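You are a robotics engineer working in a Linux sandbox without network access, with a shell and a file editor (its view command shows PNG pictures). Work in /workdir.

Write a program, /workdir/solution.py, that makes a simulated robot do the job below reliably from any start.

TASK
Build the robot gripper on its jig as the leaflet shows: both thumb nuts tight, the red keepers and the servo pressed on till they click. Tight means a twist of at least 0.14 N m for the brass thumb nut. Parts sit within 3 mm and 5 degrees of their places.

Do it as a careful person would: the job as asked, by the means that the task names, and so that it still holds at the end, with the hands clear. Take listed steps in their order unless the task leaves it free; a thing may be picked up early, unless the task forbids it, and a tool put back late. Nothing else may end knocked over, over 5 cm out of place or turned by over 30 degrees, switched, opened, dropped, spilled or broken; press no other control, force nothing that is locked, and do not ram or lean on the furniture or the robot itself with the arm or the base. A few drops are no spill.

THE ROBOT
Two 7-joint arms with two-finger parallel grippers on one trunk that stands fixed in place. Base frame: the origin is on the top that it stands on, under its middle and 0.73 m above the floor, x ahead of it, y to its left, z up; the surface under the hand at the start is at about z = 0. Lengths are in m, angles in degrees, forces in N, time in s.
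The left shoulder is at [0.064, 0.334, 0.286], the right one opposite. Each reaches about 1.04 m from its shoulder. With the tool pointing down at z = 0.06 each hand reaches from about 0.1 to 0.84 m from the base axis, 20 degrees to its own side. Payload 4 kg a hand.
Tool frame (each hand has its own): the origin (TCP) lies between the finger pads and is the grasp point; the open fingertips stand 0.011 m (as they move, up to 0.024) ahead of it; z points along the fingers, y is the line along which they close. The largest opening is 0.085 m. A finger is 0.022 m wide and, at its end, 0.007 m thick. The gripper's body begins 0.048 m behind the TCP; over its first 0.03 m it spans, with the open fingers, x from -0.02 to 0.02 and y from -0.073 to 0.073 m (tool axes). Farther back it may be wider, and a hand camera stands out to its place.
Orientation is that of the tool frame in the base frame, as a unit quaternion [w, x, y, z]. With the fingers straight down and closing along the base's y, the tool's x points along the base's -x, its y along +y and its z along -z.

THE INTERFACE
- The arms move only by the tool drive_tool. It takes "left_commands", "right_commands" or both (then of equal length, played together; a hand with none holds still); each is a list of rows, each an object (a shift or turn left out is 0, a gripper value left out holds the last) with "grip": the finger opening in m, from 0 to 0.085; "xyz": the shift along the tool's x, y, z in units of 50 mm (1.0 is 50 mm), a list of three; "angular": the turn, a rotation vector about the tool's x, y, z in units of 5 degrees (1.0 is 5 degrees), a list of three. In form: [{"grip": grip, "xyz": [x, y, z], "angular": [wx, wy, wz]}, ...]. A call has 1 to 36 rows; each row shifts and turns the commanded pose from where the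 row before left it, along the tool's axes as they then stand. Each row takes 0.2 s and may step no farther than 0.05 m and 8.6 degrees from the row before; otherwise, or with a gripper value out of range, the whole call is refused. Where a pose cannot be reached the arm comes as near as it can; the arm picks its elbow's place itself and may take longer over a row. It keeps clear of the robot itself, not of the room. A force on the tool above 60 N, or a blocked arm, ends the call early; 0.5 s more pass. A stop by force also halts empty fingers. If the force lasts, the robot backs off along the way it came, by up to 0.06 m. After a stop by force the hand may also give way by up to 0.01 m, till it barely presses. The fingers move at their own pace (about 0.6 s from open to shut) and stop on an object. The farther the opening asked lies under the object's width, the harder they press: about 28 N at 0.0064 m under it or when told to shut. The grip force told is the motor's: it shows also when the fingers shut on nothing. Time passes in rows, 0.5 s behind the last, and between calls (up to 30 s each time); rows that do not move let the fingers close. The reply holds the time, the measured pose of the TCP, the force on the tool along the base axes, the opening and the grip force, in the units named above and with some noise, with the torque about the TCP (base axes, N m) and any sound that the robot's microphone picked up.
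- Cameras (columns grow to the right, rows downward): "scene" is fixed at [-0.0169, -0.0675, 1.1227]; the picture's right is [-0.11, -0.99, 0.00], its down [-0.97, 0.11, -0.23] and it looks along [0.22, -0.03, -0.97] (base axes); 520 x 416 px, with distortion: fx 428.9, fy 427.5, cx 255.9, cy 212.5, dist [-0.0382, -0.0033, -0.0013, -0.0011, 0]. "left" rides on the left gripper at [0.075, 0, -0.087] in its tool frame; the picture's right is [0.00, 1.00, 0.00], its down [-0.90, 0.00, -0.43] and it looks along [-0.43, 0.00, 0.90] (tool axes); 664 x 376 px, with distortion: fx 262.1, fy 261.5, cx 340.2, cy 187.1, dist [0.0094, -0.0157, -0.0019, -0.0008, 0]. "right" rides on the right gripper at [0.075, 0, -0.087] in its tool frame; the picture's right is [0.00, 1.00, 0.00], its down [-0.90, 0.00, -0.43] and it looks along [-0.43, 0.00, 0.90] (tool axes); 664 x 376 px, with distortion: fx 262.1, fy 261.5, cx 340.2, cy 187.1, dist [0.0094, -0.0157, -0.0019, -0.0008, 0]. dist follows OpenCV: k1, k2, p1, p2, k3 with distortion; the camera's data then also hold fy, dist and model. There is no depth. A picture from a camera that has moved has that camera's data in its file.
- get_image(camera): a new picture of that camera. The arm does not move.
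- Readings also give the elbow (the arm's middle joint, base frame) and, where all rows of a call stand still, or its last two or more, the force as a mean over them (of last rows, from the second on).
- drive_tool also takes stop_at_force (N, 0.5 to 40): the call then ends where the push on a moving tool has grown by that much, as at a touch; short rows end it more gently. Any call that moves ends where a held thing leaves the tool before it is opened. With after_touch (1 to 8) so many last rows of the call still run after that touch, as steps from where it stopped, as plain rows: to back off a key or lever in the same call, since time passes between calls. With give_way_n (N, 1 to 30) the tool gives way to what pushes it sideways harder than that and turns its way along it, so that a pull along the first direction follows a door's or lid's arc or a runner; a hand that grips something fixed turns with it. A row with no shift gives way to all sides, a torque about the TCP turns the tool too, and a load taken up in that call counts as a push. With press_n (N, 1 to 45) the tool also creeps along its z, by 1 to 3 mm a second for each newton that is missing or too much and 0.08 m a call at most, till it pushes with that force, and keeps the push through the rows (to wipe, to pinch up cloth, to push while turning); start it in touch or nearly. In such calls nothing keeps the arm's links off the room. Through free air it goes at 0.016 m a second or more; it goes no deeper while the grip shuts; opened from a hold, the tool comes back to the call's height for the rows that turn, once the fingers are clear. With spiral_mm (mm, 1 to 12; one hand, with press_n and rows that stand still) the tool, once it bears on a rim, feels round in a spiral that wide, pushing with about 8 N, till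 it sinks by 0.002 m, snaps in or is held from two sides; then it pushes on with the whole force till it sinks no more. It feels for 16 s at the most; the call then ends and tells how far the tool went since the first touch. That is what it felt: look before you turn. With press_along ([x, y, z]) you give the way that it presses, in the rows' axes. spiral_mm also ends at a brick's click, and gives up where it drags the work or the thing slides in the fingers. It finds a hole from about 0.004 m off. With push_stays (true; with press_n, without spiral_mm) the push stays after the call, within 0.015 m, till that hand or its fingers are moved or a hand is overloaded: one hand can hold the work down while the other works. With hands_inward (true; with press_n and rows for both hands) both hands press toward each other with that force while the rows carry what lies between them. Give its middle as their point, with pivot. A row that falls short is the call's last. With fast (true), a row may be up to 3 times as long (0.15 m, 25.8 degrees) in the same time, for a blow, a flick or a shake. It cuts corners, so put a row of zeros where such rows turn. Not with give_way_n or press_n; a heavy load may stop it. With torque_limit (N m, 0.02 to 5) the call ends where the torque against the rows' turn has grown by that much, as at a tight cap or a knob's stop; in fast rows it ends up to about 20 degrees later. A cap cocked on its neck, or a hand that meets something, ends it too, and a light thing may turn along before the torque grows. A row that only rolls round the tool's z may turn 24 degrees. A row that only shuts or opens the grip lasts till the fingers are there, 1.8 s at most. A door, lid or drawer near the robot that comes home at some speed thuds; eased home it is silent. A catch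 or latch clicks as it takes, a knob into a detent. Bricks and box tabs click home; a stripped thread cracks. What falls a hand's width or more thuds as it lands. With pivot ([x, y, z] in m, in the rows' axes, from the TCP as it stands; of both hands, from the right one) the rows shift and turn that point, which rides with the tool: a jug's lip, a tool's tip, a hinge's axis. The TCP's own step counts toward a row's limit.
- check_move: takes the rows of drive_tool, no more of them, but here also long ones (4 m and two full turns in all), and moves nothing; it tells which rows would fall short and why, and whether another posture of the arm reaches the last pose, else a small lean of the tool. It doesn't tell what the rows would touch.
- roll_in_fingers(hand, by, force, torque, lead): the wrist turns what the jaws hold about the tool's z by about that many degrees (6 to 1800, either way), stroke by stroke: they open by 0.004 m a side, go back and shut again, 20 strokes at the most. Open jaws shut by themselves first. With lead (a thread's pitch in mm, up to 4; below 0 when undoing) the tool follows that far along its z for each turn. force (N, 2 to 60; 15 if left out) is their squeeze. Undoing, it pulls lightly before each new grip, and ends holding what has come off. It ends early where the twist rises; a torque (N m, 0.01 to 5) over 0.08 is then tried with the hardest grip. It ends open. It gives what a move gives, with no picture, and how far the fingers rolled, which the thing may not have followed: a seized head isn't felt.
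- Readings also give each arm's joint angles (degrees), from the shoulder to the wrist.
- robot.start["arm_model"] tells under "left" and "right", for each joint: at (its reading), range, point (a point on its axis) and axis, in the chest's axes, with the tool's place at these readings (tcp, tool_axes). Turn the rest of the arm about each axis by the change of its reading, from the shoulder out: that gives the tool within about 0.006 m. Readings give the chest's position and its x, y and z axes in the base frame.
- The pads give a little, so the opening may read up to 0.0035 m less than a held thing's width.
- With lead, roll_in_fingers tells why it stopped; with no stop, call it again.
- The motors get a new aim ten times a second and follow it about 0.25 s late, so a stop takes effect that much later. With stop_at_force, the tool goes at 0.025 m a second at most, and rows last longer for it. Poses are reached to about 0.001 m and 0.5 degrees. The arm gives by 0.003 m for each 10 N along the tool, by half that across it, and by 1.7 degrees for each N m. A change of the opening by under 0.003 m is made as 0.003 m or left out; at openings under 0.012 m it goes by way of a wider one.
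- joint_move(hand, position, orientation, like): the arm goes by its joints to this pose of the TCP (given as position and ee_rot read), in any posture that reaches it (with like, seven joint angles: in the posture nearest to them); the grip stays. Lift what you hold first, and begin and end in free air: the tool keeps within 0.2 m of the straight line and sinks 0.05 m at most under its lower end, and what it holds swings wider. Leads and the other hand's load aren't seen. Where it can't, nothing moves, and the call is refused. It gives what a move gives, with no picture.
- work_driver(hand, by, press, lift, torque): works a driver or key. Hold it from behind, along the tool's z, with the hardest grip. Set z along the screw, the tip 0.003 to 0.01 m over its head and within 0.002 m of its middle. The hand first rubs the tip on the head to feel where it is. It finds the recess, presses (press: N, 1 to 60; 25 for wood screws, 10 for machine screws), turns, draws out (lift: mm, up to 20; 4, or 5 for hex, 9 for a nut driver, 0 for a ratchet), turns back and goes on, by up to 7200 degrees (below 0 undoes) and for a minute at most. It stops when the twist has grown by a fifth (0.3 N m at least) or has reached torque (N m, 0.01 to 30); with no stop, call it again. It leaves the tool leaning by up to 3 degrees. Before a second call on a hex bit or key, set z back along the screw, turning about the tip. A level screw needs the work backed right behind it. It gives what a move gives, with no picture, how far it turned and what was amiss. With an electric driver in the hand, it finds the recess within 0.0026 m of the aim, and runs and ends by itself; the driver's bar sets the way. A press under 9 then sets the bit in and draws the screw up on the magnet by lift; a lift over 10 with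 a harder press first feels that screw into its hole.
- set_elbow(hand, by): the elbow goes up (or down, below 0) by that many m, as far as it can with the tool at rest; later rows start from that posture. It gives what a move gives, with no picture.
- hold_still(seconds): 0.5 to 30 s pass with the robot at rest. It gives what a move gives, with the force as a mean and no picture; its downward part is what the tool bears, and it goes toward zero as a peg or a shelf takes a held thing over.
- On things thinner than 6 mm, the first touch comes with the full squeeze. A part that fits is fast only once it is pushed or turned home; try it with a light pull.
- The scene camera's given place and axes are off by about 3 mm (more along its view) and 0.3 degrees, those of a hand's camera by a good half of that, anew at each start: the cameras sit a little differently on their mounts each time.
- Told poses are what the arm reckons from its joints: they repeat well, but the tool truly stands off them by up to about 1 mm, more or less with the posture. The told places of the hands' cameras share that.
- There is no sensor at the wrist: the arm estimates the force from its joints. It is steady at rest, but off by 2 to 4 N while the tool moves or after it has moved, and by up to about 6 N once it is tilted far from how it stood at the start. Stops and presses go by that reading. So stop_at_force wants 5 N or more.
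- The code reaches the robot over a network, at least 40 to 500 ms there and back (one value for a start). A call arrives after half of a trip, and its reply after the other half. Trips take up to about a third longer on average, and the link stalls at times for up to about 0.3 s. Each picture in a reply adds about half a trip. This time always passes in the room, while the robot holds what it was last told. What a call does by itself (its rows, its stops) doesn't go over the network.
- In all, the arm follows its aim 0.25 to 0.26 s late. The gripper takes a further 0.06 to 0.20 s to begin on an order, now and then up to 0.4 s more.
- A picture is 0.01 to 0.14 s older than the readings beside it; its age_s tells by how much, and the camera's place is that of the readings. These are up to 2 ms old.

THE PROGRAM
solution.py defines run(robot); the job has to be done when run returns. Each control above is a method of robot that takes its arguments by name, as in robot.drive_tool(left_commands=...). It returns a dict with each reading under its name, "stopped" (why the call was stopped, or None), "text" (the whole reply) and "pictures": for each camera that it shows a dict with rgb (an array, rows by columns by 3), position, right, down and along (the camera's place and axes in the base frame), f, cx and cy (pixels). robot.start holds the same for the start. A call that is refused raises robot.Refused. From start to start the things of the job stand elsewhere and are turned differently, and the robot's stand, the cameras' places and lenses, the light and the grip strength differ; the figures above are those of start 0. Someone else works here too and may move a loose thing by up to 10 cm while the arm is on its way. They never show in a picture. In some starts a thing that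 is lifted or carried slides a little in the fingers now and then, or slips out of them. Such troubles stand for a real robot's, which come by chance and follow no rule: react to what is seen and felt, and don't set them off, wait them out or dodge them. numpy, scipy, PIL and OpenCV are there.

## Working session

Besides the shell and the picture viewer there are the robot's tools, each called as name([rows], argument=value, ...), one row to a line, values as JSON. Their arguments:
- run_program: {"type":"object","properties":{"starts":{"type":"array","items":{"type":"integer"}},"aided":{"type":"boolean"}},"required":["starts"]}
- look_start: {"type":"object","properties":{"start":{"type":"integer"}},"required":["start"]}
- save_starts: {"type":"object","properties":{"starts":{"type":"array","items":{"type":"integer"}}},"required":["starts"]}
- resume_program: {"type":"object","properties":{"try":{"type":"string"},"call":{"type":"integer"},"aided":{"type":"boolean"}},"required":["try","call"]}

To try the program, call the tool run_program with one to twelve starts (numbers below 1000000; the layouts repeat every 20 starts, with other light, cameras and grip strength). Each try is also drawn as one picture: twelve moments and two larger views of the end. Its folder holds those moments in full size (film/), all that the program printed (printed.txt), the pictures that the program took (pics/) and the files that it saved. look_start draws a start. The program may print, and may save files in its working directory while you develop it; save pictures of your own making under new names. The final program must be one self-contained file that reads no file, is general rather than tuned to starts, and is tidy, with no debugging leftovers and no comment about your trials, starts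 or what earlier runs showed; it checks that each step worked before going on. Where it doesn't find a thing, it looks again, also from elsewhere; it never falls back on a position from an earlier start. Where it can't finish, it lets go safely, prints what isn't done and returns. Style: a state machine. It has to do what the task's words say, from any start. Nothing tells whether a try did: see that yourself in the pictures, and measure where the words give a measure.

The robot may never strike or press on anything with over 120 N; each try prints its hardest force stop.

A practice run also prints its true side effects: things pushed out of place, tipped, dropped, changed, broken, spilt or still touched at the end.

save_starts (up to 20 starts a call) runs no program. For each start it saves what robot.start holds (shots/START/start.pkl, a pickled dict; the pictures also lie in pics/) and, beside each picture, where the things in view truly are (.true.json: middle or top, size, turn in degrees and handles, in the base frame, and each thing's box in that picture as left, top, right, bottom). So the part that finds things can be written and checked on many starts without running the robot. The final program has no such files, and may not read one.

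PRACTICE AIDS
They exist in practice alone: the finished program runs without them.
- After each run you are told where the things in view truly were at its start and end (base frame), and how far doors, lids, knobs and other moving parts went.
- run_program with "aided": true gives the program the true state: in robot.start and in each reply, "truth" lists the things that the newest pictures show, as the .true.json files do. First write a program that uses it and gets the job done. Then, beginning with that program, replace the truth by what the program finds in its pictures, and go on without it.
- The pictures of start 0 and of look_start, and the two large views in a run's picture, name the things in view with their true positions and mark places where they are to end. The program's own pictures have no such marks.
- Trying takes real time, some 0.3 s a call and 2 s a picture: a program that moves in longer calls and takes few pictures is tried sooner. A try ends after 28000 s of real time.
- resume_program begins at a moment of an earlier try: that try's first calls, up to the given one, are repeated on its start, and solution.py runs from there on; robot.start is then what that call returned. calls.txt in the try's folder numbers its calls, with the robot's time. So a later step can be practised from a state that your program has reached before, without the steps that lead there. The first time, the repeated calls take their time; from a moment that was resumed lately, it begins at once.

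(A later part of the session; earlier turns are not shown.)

run_program(starts=[8,9,10,11,12,13,14,15,16,17,18,19], aided=true)

```text
start 8: the program ran to its end; ended at 46 s after 31 calls; force stops 0; side effects: none; picture: runs/009_start8/film.png
truly, at the start (base frame, m): white palm plate middle [0.168, 0.118, 0.021], turned 98.0 degrees; yellow-dot gripper finger middle [0.39, 0.591, 0.017], turned 48.0 degrees; yellow gear arm middle [0.197, 0.038, 0.008], turned 8.0 degrees; orange link middle [0.259, -0.186, 0.009], turned -93.0 degrees; blue-dot gripper finger middle [0.48, 0.48, 0.023], turned -94.0 degrees; blue gear arm middle [0.365, -0.132, 0.017], turned -125.0 degrees; orange link middle [0.373, -0.227, 0.009], turned -87.0 degrees; aluminium wrist stub middle [0.389, 0.082, 0.013], turned 94.0 degrees; white cover plate middle [0.428, 0.355, 0.02], turned 35.0 degrees; red pin keeper middle [0.27, -0.325, 0.017], turned 0.0 degrees; red pin keeper middle [0.372, -0.304, 0.009], turned 32.0 degrees; brass thumb nut middle [0.41, 0.024, 0.007], turned 104.0 degrees; brass thumb nut middle [0.445, -0.201, 0.011], turned -127.0 degrees; black servo middle [0.286, -0.391, 0.019], turned 144.0 degrees; leaflet middle [0.617, 0.199, 0.133], turned -90.0 degrees
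truly, at the end (base frame, m): white palm plate middle [0.168, 0.118, 0.021], turned 98.0 degrees; yellow-dot gripper finger middle [0.39, 0.591, 0.017], turned 48.0 degrees; yellow gear arm middle [0.197, 0.038, 0.008], turned 8.0 degrees; orange link middle [0.259, -0.186, 0.009], turned -93.0 degrees; blue-dot gripper finger middle [0.48, 0.48, 0.023], turned -94.0 degrees; blue gear arm middle [0.365, -0.132, 0.017], turned -125.0 degrees; orange link middle [0.373, -0.227, 0.009], turned -87.0 degrees; aluminium wrist stub middle [0.389, 0.082, 0.013], turned 94.0 degrees; white cover plate middle [0.428, 0.355, 0.02], turned 35.0 degrees; red pin keeper middle [0.27, -0.325, 0.017], turned 0.0 degrees; red pin keeper middle [0.372, -0.304, 0.009], turned 32.0 degrees; brass thumb nut middle [0.41, 0.024, 0.007], turned 104.0 degrees; brass thumb nut middle [0.445, -0.201, 0.011], turned -127.0 degrees; black servo middle [0.286, -0.391, 0.019], turned 144.0 degrees

start 9: the program ran to its end; ended at 38 s after 31 calls; force stops 0; side effects: none; picture: runs/009_start9/film.png
truly, at the start (base frame, m): white palm plate middle [0.219, 0.46, 0.029], turned 65.0 degrees; yellow-dot gripper finger middle [0.226, 0.587, 0.02], turned -123.0 degrees; yellow gear arm middle [0.3, 0.206, 0.016], turned 134.0 degrees; orange link middle [0.361, -0.181, 0.009], turned -66.0 degrees; blue-dot gripper finger middle [0.412, 0.649, 0.015], turned -65.0 degrees; blue gear arm middle [0.358, -0.069, 0.017], turned -123.0 degrees; orange link middle [0.286, -0.199, 0.009], turned -91.0 degrees; aluminium wrist stub middle [0.422, 0.065, 0.01], turned -13.0 degrees; white cover plate middle [0.361, 0.502, 0.02], turned -6.0 degrees; red pin keeper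 middle [0.27, -0.275, 0.017], turned 0.0 degrees; red pin keeper middle [0.32, -0.275, 0.017], turned 0.0 degrees; brass thumb nut middle [0.184, 0.007, 0.007], turned -34.0 degrees; brass thumb nut middle [0.309, 0.115, 0.017], turned -10.0 degrees; black servo middle [0.381, -0.342, 0.01], turned 11.0 degrees; leaflet middle [0.609, 0.182, 0.133], turned -90.0 degrees
truly, at the end (base frame, m): white palm plate middle [0.219, 0.46, 0.029], turned 65.0 degrees; yellow gear arm middle [0.3, 0.206, 0.016], turned 134.0 degrees; orange link middle [0.361, -0.181, 0.009], turned -66.0 degrees; blue gear arm middle [0.358, -0.069, 0.017], turned -123.0 degrees; orange link middle [0.286, -0.199, 0.009], turned -91.0 degrees; aluminium wrist stub middle [0.422, 0.065, 0.01], turned -13.0 degrees; white cover plate middle [0.361, 0.502, 0.02], turned -6.0 degrees; red pin keeper middle [0.27, -0.275, 0.017], turned 0.0 degrees; red pin keeper middle [0.32, -0.275, 0.017], turned 0.0 degrees; brass thumb nut middle [0.184, 0.007, 0.007], turned -34.0 degrees; brass thumb nut middle [0.309, 0.115, 0.017], turned -10.0 degrees; black servo middle [0.381, -0.342, 0.01], turned 11.0 degrees

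start 10: the program ran to its end; ended at 38 s after 31 calls; force stops 0; side effects: none; picture: runs/009_start10/film.png
truly, at the start (base frame, m): white palm plate middle [0.247, 0.468, 0.033], turned 78.0 degrees; yellow-dot gripper finger middle [0.26, 0.326, 0.014], turned 10.0 degrees; yellow gear arm middle [0.34, -0.19, 0.016], turned -54.0 degrees; orange link middle [0.24, -0.204, 0.01], turned -86.0 degrees; blue-dot gripper finger middle [0.483, 0.49, 0.017], turned 97.0 degrees; blue gear arm middle [0.31, -0.073, 0.017], turned -129.0 degrees; orange link middle [0.282, -0.193, 0.009], turned -91.0 degrees; aluminium wrist stub middle [0.283, 0.159, 0.018], turned 109.0 degrees; white cover plate middle [0.207, 0.25, 0.017], turned 96.0 degrees; red pin keeper middle [0.22, -0.275, 0.017], turned 0.0 degrees; red pin keeper middle [0.27, -0.275, 0.017], turned 0.0 degrees; brass thumb nut middle [0.48, -0.139, 0.007], turned -121.0 degrees; brass thumb nut middle [0.212, -0.32, 0.007], turned 23.0 degrees; leaflet middle [0.58, 0.149, 0.133], turned -91.0 degrees
truly, at the end (base frame, m): white palm plate middle [0.247, 0.468, 0.033], turned 78.0 degrees; yellow-dot gripper finger middle [0.26, 0.326, 0.014], turned 10.0 degrees; yellow gear arm middle [0.34, -0.19, 0.016], turned -54.0 degrees; orange link middle [0.24, -0.204, 0.01], turned -86.0 degrees; blue-dot gripper finger middle [0.483, 0.49, 0.017], turned 97.0 degrees; blue gear arm middle [0.31, -0.073, 0.017], turned -129.0 degrees; orange link middle [0.282, -0.193, 0.009], turned -91.0 degrees; aluminium wrist stub middle [0.283, 0.159, 0.018], turned 109.0 degrees; white cover plate middle [0.207, 0.25, 0.017], turned 96.0 degrees; red pin keeper middle [0.22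, -0.275, 0.017], turned 0.0 degrees; red pin keeper middle [0.27, -0.275, 0.017], turned 0.0 degrees; brass thumb nut middle [0.48, -0.139, 0.007], turned -121.0 degrees; brass thumb nut middle [0.212, -0.32, 0.007], turned 23.0 degrees; black servo middle [0.253, 0.069, 0.027], turned -76.0 degrees

start 11: the program ran to its end; ended at 42 s after 31 calls; force stops 0; side effects: none; picture: runs/009_start11/film.png
truly, at the start (base frame, m): white palm plate middle [0.399, 0.233, 0.029], turned 89.0 degrees; yellow-dot gripper finger middle [0.305, 0.572, 0.018], turned -167.0 degrees; yellow gear arm middle [0.338, 0.133, 0.016], turned -138.0 degrees; orange link middle [0.377, -0.253, 0.009], turned -119.0 degrees; blue-dot gripper finger middle [0.469, 0.431, 0.019], turned 58.0 degrees; blue gear arm middle [0.365, -0.132, 0.017], turned -125.0 degrees; orange link middle [0.32, -0.245, 0.017], turned -90.0 degrees; aluminium wrist stub middle [0.154, 0.281, 0.01], turned -163.0 degrees; white cover plate middle [0.481, 0.1, 0.008], turned 2.0 degrees; red pin keeper middle [0.27, -0.325, 0.017], turned 0.0 degrees; red pin keeper middle [0.32, -0.325, 0.017], turned 0.0 degrees; brass thumb nut middle [0.515, -0.216, 0.007], turned 128.0 degrees; brass thumb nut middle [0.517, -0.168, 0.007], turned 60.0 degrees; black servo middle [0.306, 0.014, 0.027], turned 36.0 degrees; leaflet middle [0.624, 0.1, 0.133], turned -90.0 degrees
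truly, at the end (base frame, m): white palm plate middle [0.399, 0.233, 0.029], turned 89.0 degrees; yellow-dot gripper finger middle [0.305, 0.572, 0.018], turned -167.0 degrees; yellow gear arm middle [0.338, 0.133, 0.016], turned -138.0 degrees; orange link middle [0.377, -0.253, 0.009], turned -119.0 degrees; blue-dot gripper finger middle [0.469, 0.431, 0.019], turned 58.0 degrees; blue gear arm middle [0.365, -0.132, 0.017], turned -125.0 degrees; orange link middle [0.32, -0.245, 0.017], turned -90.0 degrees; aluminium wrist stub middle [0.154, 0.281, 0.01], turned -163.0 degrees; white cover plate middle [0.481, 0.1, 0.008], turned 2.0 degrees; red pin keeper middle [0.27, -0.325, 0.017], turned 0.0 degrees; red pin keeper middle [0.32, -0.325, 0.017], turned 0.0 degrees; brass thumb nut middle [0.515, -0.216, 0.007], turned 128.0 degrees; brass thumb nut middle [0.517, -0.168, 0.007], turned 60.0 degrees; black servo middle [0.306, 0.014, 0.027], turned 36.0 degrees

start 12: the program ran to its end; ended at 38 s after 31 calls; force stops 0; side effects: none; picture: runs/009_start12/film.png
truly, at the start (base frame, m): yellow gear arm middle [0.266, 0.064, 0.016], turned 20.0 degrees; orange link middle [0.261, -0.309, 0.009], turned -99.0 degrees; blue-dot gripper finger middle [0.376, 0.03, 0.023], turned 120.0 degrees; blue gear arm middle [0.365, -0.232, 0.017], turned -125.0 degrees; orange link middle [0.37, -0.327, 0.009], turned -97.0 degrees; aluminium wrist stub middle [0.436, 0.504, 0.01], turned -113.0 degrees; white cover plate middle [0.454, 0.349, 0.015], turned 70.0 degrees; red pin keeper middle [0.32, -0.35, 0.017], turned -3.0 degrees; red pin keeper middle [0.36, -0.406, 0.009], turned -9.0 degrees; brass thumb nut middle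 [0.536, -0.283, 0.007], turned -143.0 degrees; brass thumb nut middle [0.372, -0.069, 0.015], turned -18.0 degrees; black servo middle [0.449, -0.435, 0.023], turned -76.0 degrees; leaflet middle [0.625, -0.014, 0.133], turned -91.0 degrees
truly, at the end (base frame, m): white palm plate middle [0.272, 0.306, 0.033], turned 134.0 degrees; yellow-dot gripper finger middle [0.232, 0.459, 0.018], turned 18.0 degrees; yellow gear arm middle [0.266, 0.064, 0.016], turned 20.0 degrees; orange link middle [0.261, -0.309, 0.009], turned -99.0 degrees; blue-dot gripper finger middle [0.376, 0.03, 0.023], turned 120.0 degrees; blue gear arm middle [0.365, -0.232, 0.017], turned -125.0 degrees; orange link middle [0.37, -0.327, 0.009], turned -97.0 degrees; red pin keeper middle [0.32, -0.35, 0.017], turned -3.0 degrees; red pin keeper middle [0.36, -0.406, 0.009], turned -9.0 degrees; brass thumb nut middle [0.536, -0.283, 0.007], turned -143.0 degrees; brass thumb nut middle [0.372, -0.069, 0.015], turned -18.0 degrees; black servo middle [0.449, -0.435, 0.023], turned -76.0 degrees

start 13: the program ran to its end; ended at 43 s after 31 calls; force stops 0; side effects: none; picture: runs/009_start13/film.png
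truly, at the start (base frame, m): white palm plate middle [0.353, 0.344, 0.032], turned 3.0 degrees; yellow-dot gripper finger middle [0.356, 0.644, 0.015], turned 120.0 degrees; yellow gear arm middle [0.471, -0.047, 0.012], turned 39.0 degrees; orange link middle [0.258, -0.202, 0.009], turned -90.0 degrees; blue-dot gripper finger middle [0.459, 0.472, 0.022], turned -37.0 degrees; blue gear arm middle [0.366, -0.09, 0.017], turned -121.0 degrees; orange link middle [0.378, -0.209, 0.009], turned -98.0 degrees; aluminium wrist stub middle [0.227, 0.058, 0.011], turned -6.0 degrees; white cover plate middle [0.388, 0.175, 0.016], turned -24.0 degrees; red pin keeper middle [0.27, -0.275, 0.017], turned 0.0 degrees; red pin keeper middle [0.32, -0.275, 0.017], turned 0.0 degrees; brass thumb nut middle [0.192, -0.057, 0.007], turned -142.0 degrees; brass thumb nut middle [0.199, -0.307, 0.007], turned 11.0 degrees; black servo middle [0.515, -0.143, 0.019], turned -171.0 degrees; leaflet middle [0.618, 0.164, 0.133], turned -90.0 degrees
truly, at the end (base frame, m): white palm plate middle [0.353, 0.344, 0.032], turned 3.0 degrees; yellow-dot gripper finger middle [0.356, 0.644, 0.015], turned 120.0 degrees; yellow gear arm middle [0.471, -0.047, 0.012], turned 39.0 degrees; orange link middle [0.258, -0.202, 0.009], turned -90.0 degrees; blue-dot gripper finger middle [0.459, 0.472, 0.022], turned -37.0 degrees; blue gear arm middle [0.366, -0.09, 0.017], turned -121.0 degrees; orange link middle [0.378, -0.209, 0.009], turned -98.0 degrees; aluminium wrist stub middle [0.227, 0.058, 0.011], turned -6.0 degrees; white cover plate middle [0.388, 0.175, 0.016], turned -24.0 degrees; red pin keeper middle [0.27, -0.275, 0.017], turned 0.0 degrees; red pin keeper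 middle [0.32, -0.275, 0.017], turned 0.0 degrees; brass thumb nut middle [0.192, -0.057, 0.007], turned -142.0 degrees; brass thumb nut middle [0.199, -0.307, 0.007], turned 11.0 degrees; black servo middle [0.515, -0.143, 0.019], turned -171.0 degrees

start 14: the program ran to its end; ended at 42 s after 31 calls; force stops 0; side effects: none; picture: runs/009_start14/film.png
truly, at the start (base frame, m): white palm plate middle [0.311, 0.159, 0.033], turned -94.0 degrees; yellow-dot gripper finger middle [0.549, 0.227, 0.015], turned -11.0 degrees; yellow gear arm middle [0.208, -0.285, 0.008], turned 137.0 degrees; orange link middle [0.285, -0.371, 0.009], turned -89.0 degrees; blue-dot gripper finger middle [0.47, 0.232, 0.02], turned 19.0 degrees; blue gear arm middle [0.368, -0.287, 0.017], turned -142.0 degrees; orange link middle [0.358, -0.412, 0.009], turned -98.0 degrees; aluminium wrist stub middle [0.463, -0.021, 0.01], turned 143.0 degrees; white cover plate middle [0.196, 0.023, 0.012], turned -36.0 degrees; red pin keeper middle [0.27, -0.475, 0.017], turned 0.0 degrees; red pin keeper middle [0.32, -0.475, 0.017], turned 0.0 degrees; brass thumb nut middle [0.365, -0.482, 0.011], turned 52.0 degrees; brass thumb nut middle [0.29, -0.124, 0.015], turned -159.0 degrees; black servo middle [0.389, -0.144, 0.027], turned -104.0 degrees; leaflet middle [0.624, -0.05, 0.133], turned -90.0 degrees
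truly, at the end (base frame, m): white palm plate middle [0.311, 0.159, 0.033], turned -94.0 degrees; yellow-dot gripper finger middle [0.549, 0.227, 0.015], turned -11.0 degrees; yellow gear arm middle [0.208, -0.285, 0.008], turned 137.0 degrees; orange link middle [0.285, -0.371, 0.009], turned -89.0 degrees; blue-dot gripper finger middle [0.47, 0.232, 0.02], turned 19.0 degrees; blue gear arm middle [0.368, -0.287, 0.017], turned -142.0 degrees; orange link middle [0.358, -0.412, 0.009], turned -98.0 degrees; aluminium wrist stub middle [0.463, -0.021, 0.01], turned 143.0 degrees; white cover plate middle [0.196, 0.023, 0.012], turned -36.0 degrees; red pin keeper middle [0.27, -0.475, 0.017], turned 0.0 degrees; red pin keeper middle [0.32, -0.475, 0.017], turned 0.0 degrees; brass thumb nut middle [0.365, -0.482, 0.011], turned 52.0 degrees; brass thumb nut middle [0.29, -0.124, 0.015], turned -159.0 degrees; black servo middle [0.389, -0.144, 0.027], turned -104.0 degrees

start 15: the program ran to its end; ended at 44 s after 31 calls; force stops 0; side effects: none; picture: runs/009_start15/film.png
truly, at the start (base frame, m): white palm plate middle [0.278, 0.393, 0.033], turned -95.0 degrees; yellow-dot gripper finger middle [0.316, 0.123, 0.023], turned -127.0 degrees; yellow gear arm middle [0.236, -0.094, 0.014], turned -169.0 degrees; orange link middle [0.283, -0.253, 0.009], turned -90.0 degrees; blue-dot gripper finger middle [0.398, 0.476, 0.025], turned -73.0 degrees; blue gear arm middle [0.362, -0.13, 0.017], turned -139.0 degrees; orange link middle [0.379, -0.242, 0.009], turned -119.0 degrees; aluminium wrist stub middle [0.41, 0.266, 0.01], turned -94.0 degrees; white cover plate middle [0.237, 0.484, 0.017], turned 92.0 degrees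; red pin keeper middle [0.27, -0.325, 0.017], turned 0.0 degrees; red pin keeper middle [0.352, -0.32, 0.009], turned -3.0 degrees; brass thumb nut middle [0.229, -0.014, 0.007], turned 136.0 degrees; brass thumb nut middle [0.426, -0.252, 0.011], turned -78.0 degrees; black servo middle [0.179, -0.352, 0.019], turned -81.0 degrees; leaflet middle [0.62, 0.05, 0.133], turned -87.0 degrees
truly, at the end (base frame, m): white palm plate middle [0.278, 0.393, 0.033], turned -95.0 degrees; yellow-dot gripper finger middle [0.316, 0.123, 0.023], turned -127.0 degrees; yellow gear arm middle [0.236, -0.094, 0.014], turned -169.0 degrees; orange link middle [0.283, -0.253, 0.009], turned -90.0 degrees; blue-dot gripper finger middle [0.398, 0.476, 0.025], turned -73.0 degrees; blue gear arm middle [0.362, -0.13, 0.017], turned -139.0 degrees; orange link middle [0.379, -0.242, 0.009], turned -119.0 degrees; aluminium wrist stub middle [0.41, 0.266, 0.01], turned -94.0 degrees; white cover plate middle [0.237, 0.484, 0.017], turned 92.0 degrees; red pin keeper middle [0.27, -0.325, 0.017], turned 0.0 degrees; red pin keeper middle [0.352, -0.32, 0.009], turned -3.0 degrees; brass thumb nut middle [0.229, -0.014, 0.007], turned 136.0 degrees; brass thumb nut middle [0.426, -0.252, 0.011], turned -78.0 degrees; black servo middle [0.179, -0.352, 0.019], turned -81.0 degrees

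start 16: the program ran to its end; ended at 47 s after 31 calls; force stops 0; side effects: none; picture: runs/009_start16/film.png
truly, at the start (base frame, m): white palm plate middle [0.331, 0.369, 0.033], turned -162.0 degrees; yellow-dot gripper finger middle [0.403, 0.536, 0.017], turned -151.0 degrees; yellow gear arm middle [0.532, -0.222, 0.008], turned -42.0 degrees; orange link middle [0.258, -0.279, 0.009], turned -89.0 degrees; blue-dot gripper finger middle [0.437, 0.229, 0.019], turned -77.0 degrees; blue gear arm middle [0.358, -0.173, 0.017], turned -121.0 degrees; orange link middle [0.404, -0.266, 0.009], turned -95.0 degrees; aluminium wrist stub middle [0.208, -0.086, 0.01], turned -23.0 degrees; white cover plate middle [0.34, 0.127, 0.016], turned 95.0 degrees; red pin keeper middle [0.27, -0.375, 0.017], turned 0.0 degrees; red pin keeper middle [0.358, -0.354, 0.009], turned 4.0 degrees; brass thumb nut middle [0.484, 0.003, 0.007], turned 125.0 degrees; brass thumb nut middle [0.451, -0.203, 0.011], turned 89.0 degrees; black servo middle [0.226, -0.196, 0.013], turned 80.0 degrees; leaflet middle [0.617, 0.116, 0.133], turned -91.0 degrees
truly, at the end (base frame, m): white palm plate middle [0.331, 0.369, 0.033], turned -162.0 degrees; yellow-dot gripper finger middle [0.403, 0.536, 0.017], turned -151.0 degrees; yellow gear arm middle [0.532, -0.222, 0.008], turned -42.0 degrees; orange link middle [0.258, -0.279, 0.009], turned -89.0 degrees; blue-dot gripper finger middle [0.437, 0.229, 0.019], turned -77.0 degrees; blue gear arm middle [0.358, -0.173, 0.017], turned -121.0 degrees; orange link middle [0.404, -0.266, 0.009], turned -95.0 degrees; aluminium wrist stub middle [0.208, -0.086, 0.01], turned -23.0 degrees; white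 cover plate middle [0.34, 0.127, 0.016], turned 95.0 degrees; red pin keeper middle [0.27, -0.375, 0.017], turned 0.0 degrees; red pin keeper middle [0.358, -0.354, 0.009], turned 4.0 degrees; brass thumb nut middle [0.484, 0.003, 0.007], turned 125.0 degrees; brass thumb nut middle [0.451, -0.203, 0.011], turned 89.0 degrees; black servo middle [0.226, -0.196, 0.013], turned 80.0 degrees

start 17: the program ran to its end; ended at 55 s after 31 calls; force stops 0; side effects: none; picture: runs/009_start17/film.png
truly, at the start (base frame, m): white palm plate middle [0.381, 0.236, 0.033], turned -85.0 degrees; yellow-dot gripper finger middle [0.522, 0.229, 0.015], turned -15.0 degrees; yellow gear arm middle [0.199, -0.504, 0.008], turned -87.0 degrees; orange link middle [0.251, -0.389, 0.01], turned -97.0 degrees; blue gear arm middle [0.365, -0.282, 0.017], turned -125.0 degrees; orange link middle [0.304, -0.403, 0.009], turned -90.0 degrees; aluminium wrist stub middle [0.223, 0.079, 0.016], turned 73.0 degrees; white cover plate middle [0.384, 0.091, 0.018], turned -6.0 degrees; red pin keeper middle [0.27, -0.475, 0.017], turned 0.0 degrees; red pin keeper middle [0.352, -0.453, 0.009], turned 22.0 degrees; brass thumb nut middle [0.182, -0.112, 0.007], turned 134.0 degrees; brass thumb nut middle [0.478, -0.391, 0.011], turned 91.0 degrees; leaflet middle [0.619, -0.08, 0.133], turned -93.0 degrees
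truly, at the end (base frame, m): white palm plate middle [0.381, 0.236, 0.033], turned -85.0 degrees; yellow-dot gripper finger middle [0.522, 0.229, 0.015], turned -15.0 degrees; yellow gear arm middle [0.199, -0.504, 0.008], turned -87.0 degrees; orange link middle [0.251, -0.389, 0.01], turned -97.0 degrees; blue-dot gripper finger middle [0.295, 0.391, 0.022], turned 158.0 degrees; blue gear arm middle [0.365, -0.282, 0.017], turned -125.0 degrees; orange link middle [0.304, -0.403, 0.009], turned -90.0 degrees; aluminium wrist stub middle [0.223, 0.079, 0.016], turned 73.0 degrees; white cover plate middle [0.384, 0.091, 0.018], turned -6.0 degrees; red pin keeper middle [0.27, -0.475, 0.017], turned 0.0 degrees; red pin keeper middle [0.352, -0.453, 0.009], turned 22.0 degrees; brass thumb nut middle [0.478, -0.391, 0.011], turned 91.0 degrees

start 18: the program ran to its end; ended at 42 s after 31 calls; force stops 0; side effects: none; picture: runs/009_start18/film.png
truly, at the start (base frame, m): white palm plate middle [0.227, 0.254, 0.03], turned -104.0 degrees; yellow-dot gripper finger middle [0.28, 0.443, 0.016], turned 64.0 degrees; yellow gear arm middle [0.198, 0.085, 0.008], turned -41.0 degrees; orange link middle [0.285, -0.399, 0.009], turned -85.0 degrees; blue-dot gripper finger middle [0.531, 0.346, 0.015], turned -36.0 degrees; blue gear arm middle [0.37, -0.272, 0.017], turned -125.0 degrees; orange link middle [0.305, -0.299, 0.009], turned -93.0 degrees; aluminium wrist stub middle [0.408, -0.002, 0.011], turned 3.0 degrees; white cover plate middle [0.381, 0.236, 0.02], turned 166.0 degrees; red pin keeper middle [0.27, -0.475, 0.017], turned 0.0 degrees; red pin keeper middle [0.32, -0.475, 0.017], turned 0.0 degrees; brass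 thumb nut middle [0.388, -0.429, 0.014], turned -41.0 degrees; brass thumb nut middle [0.437, -0.467, 0.011], turned -81.0 degrees; black servo middle [0.121, -0.176, 0.019], turned 135.0 degrees; leaflet middle [0.611, -0.031, 0.133], turned -91.0 degrees
truly, at the end (base frame, m): white palm plate middle [0.227, 0.254, 0.03], turned -104.0 degrees; yellow-dot gripper finger middle [0.28, 0.443, 0.016], turned 64.0 degrees; yellow gear arm middle [0.198, 0.085, 0.008], turned -41.0 degrees; orange link middle [0.285, -0.399, 0.009], turned -85.0 degrees; blue-dot gripper finger middle [0.531, 0.346, 0.015], turned -36.0 degrees; blue gear arm middle [0.37, -0.272, 0.017], turned -125.0 degrees; orange link middle [0.305, -0.299, 0.009], turned -93.0 degrees; aluminium wrist stub middle [0.408, -0.002, 0.011], turned 3.0 degrees; white cover plate middle [0.381, 0.236, 0.02], turned 166.0 degrees; red pin keeper middle [0.27, -0.475, 0.017], turned 0.0 degrees; red pin keeper middle [0.32, -0.475, 0.017], turned 0.0 degrees; brass thumb nut middle [0.388, -0.429, 0.014], turned -41.0 degrees; brass thumb nut middle [0.437, -0.467, 0.011], turned -81.0 degrees; black servo middle [0.121, -0.176, 0.019], turned 135.0 degrees

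start 19: the program ran to its end; ended at 44 s after 31 calls; force stops 0; side effects: none; picture: runs/009_start19/film.png
truly, at the start (base frame, m): white palm plate middle [0.308, 0.362, 0.033], turned 0.0 degrees; yellow-dot gripper finger middle [0.367, 0.518, 0.024], turned 2.0 degrees; yellow gear arm middle [0.258, 0.032, 0.016], turned -127.0 degrees; orange link middle [0.231, -0.254, 0.012], turned -90.0 degrees; blue-dot gripper finger middle [0.462, 0.477, 0.015], turned 178.0 degrees; blue gear arm middle [0.313, -0.131, 0.017], turned -129.0 degrees; orange link middle [0.282, -0.224, 0.011], turned -88.0 degrees; aluminium wrist stub middle [0.4, 0.369, 0.017], turned 180.0 degrees; white cover plate middle [0.362, 0.149, 0.014], turned -107.0 degrees; red pin keeper middle [0.22, -0.325, 0.017], turned 0.0 degrees; red pin keeper middle [0.325, -0.237, 0.009], turned -14.0 degrees; brass thumb nut middle [0.364, -0.329, 0.011], turned 123.0 degrees; brass thumb nut middle [0.367, -0.256, 0.011], turned 59.0 degrees; black servo middle [0.064, -0.143, 0.019], turned -27.0 degrees; leaflet middle [0.567, 0.044, 0.133], turned -91.0 degrees
truly, at the end (base frame, m): white palm plate middle [0.308, 0.362, 0.033], turned 0.0 degrees; yellow-dot gripper finger middle [0.367, 0.518, 0.024], turned 2.0 degrees; yellow gear arm middle [0.258, 0.032, 0.016], turned -127.0 degrees; orange link middle [0.231, -0.254, 0.012], turned -90.0 degrees; blue-dot gripper finger middle [0.462, 0.477, 0.015], turned 178.0 degrees; blue gear arm middle [0.313, -0.131, 0.017], turned -129.0 degrees; orange link middle [0.282, -0.224, 0.011], turned -88.0 degrees; aluminium wrist stub middle [0.4, 0.369, 0.017], turned 180.0 degrees; white cover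 plate middle [0.362, 0.149, 0.014], turned -107.0 degrees; red pin keeper middle [0.22, -0.325, 0.017], turned 0.0 degrees; red pin keeper middle [0.325, -0.237, 0.009], turned -14.0 degrees; brass thumb nut middle [0.364, -0.329, 0.011], turned 123.0 degrees; brass thumb nut middle [0.367, -0.256, 0.011], turned 59.0 degrees; black servo middle [0.064, -0.143, 0.019], turned -27.0 degrees
```

```bash
cd /workdir; grep CHK runs/009_start8/log.txt | cut -c1-700
```

```text
CHK [ 300. -200.   30.] {'stopped': None, 'text': 'every row is in reach', 'every row is in reach': ''}
CHK [  44. -146.   30.] {'stopped': None, 'text': 'right hand would fall short: row 1 (row 1: joint 4 at its end (1 is at the shoulder); short by 0.335 m and 23.0 degrees; no clear posture reaches the last pose from here; it does with the tool turned by [-12.0, -9.0, 0.0] degrees about the base axes)', 'right hand would fall short': 'row 1 (row 1: joint 4 at its end (1 is at the shoulder); short by 0.335 m and 23.0 degrees; no clear posture reaches the last pose from here; it does with the tool turned by [-12.0, -9.0, 0.0] degrees about the base axes)'}
CHK [  44. -146.   30.] {'stopped': None, 'text': 'right hand would fall short: row 1 (row 1: joint 4 at its end (1 is at the shoulder); short by 0.373 m and 91.0 degrees; another posture of the arm reaches the last pose)', 'right hand would fall short': 'row 1 (row 1: joint 4 at its end (1 is at the shoulder); short by 0.373 m and 91.0 degrees; another posture of the arm reaches the last pose)'}
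CHK [ 147. -455.   20.] {'stopped': None, 'text': 'right hand would fall short: row 1 (row 1: joint 4 at its end (1 is at the shoulder); short by 0.103 m and 36.0 degrees; no clear posture reaches the last pose from here; it does with the tool turned by [14.0, 5.0, 0.0] degrees about the base axes)', 'right hand would fall short': 'row 1 (row 1: joint 4 at its end (1 is at the shoulder); short by 0.103 m and 36.0 degrees; no clear posture reaches the last pose from here; it does with the tool turned by [14.0, 5.0, 0.0] degrees about the base axes)'}
CHK [900. 300.  20.] {'stopped': None, 'text': 'right hand would fall short: row 1 (row 1: joint 4 at its end (1 is at the shoulder); short by 0.357 m and 50.0 degrees; no clear posture reaches the last pose from here)', 'right hand would fall short': 'row 1 (row 1: joint 4 at its end (1 is at the shoulder); short by 0.357 m and 50.0 degrees; no clear posture reaches the last pose from here)'}
```

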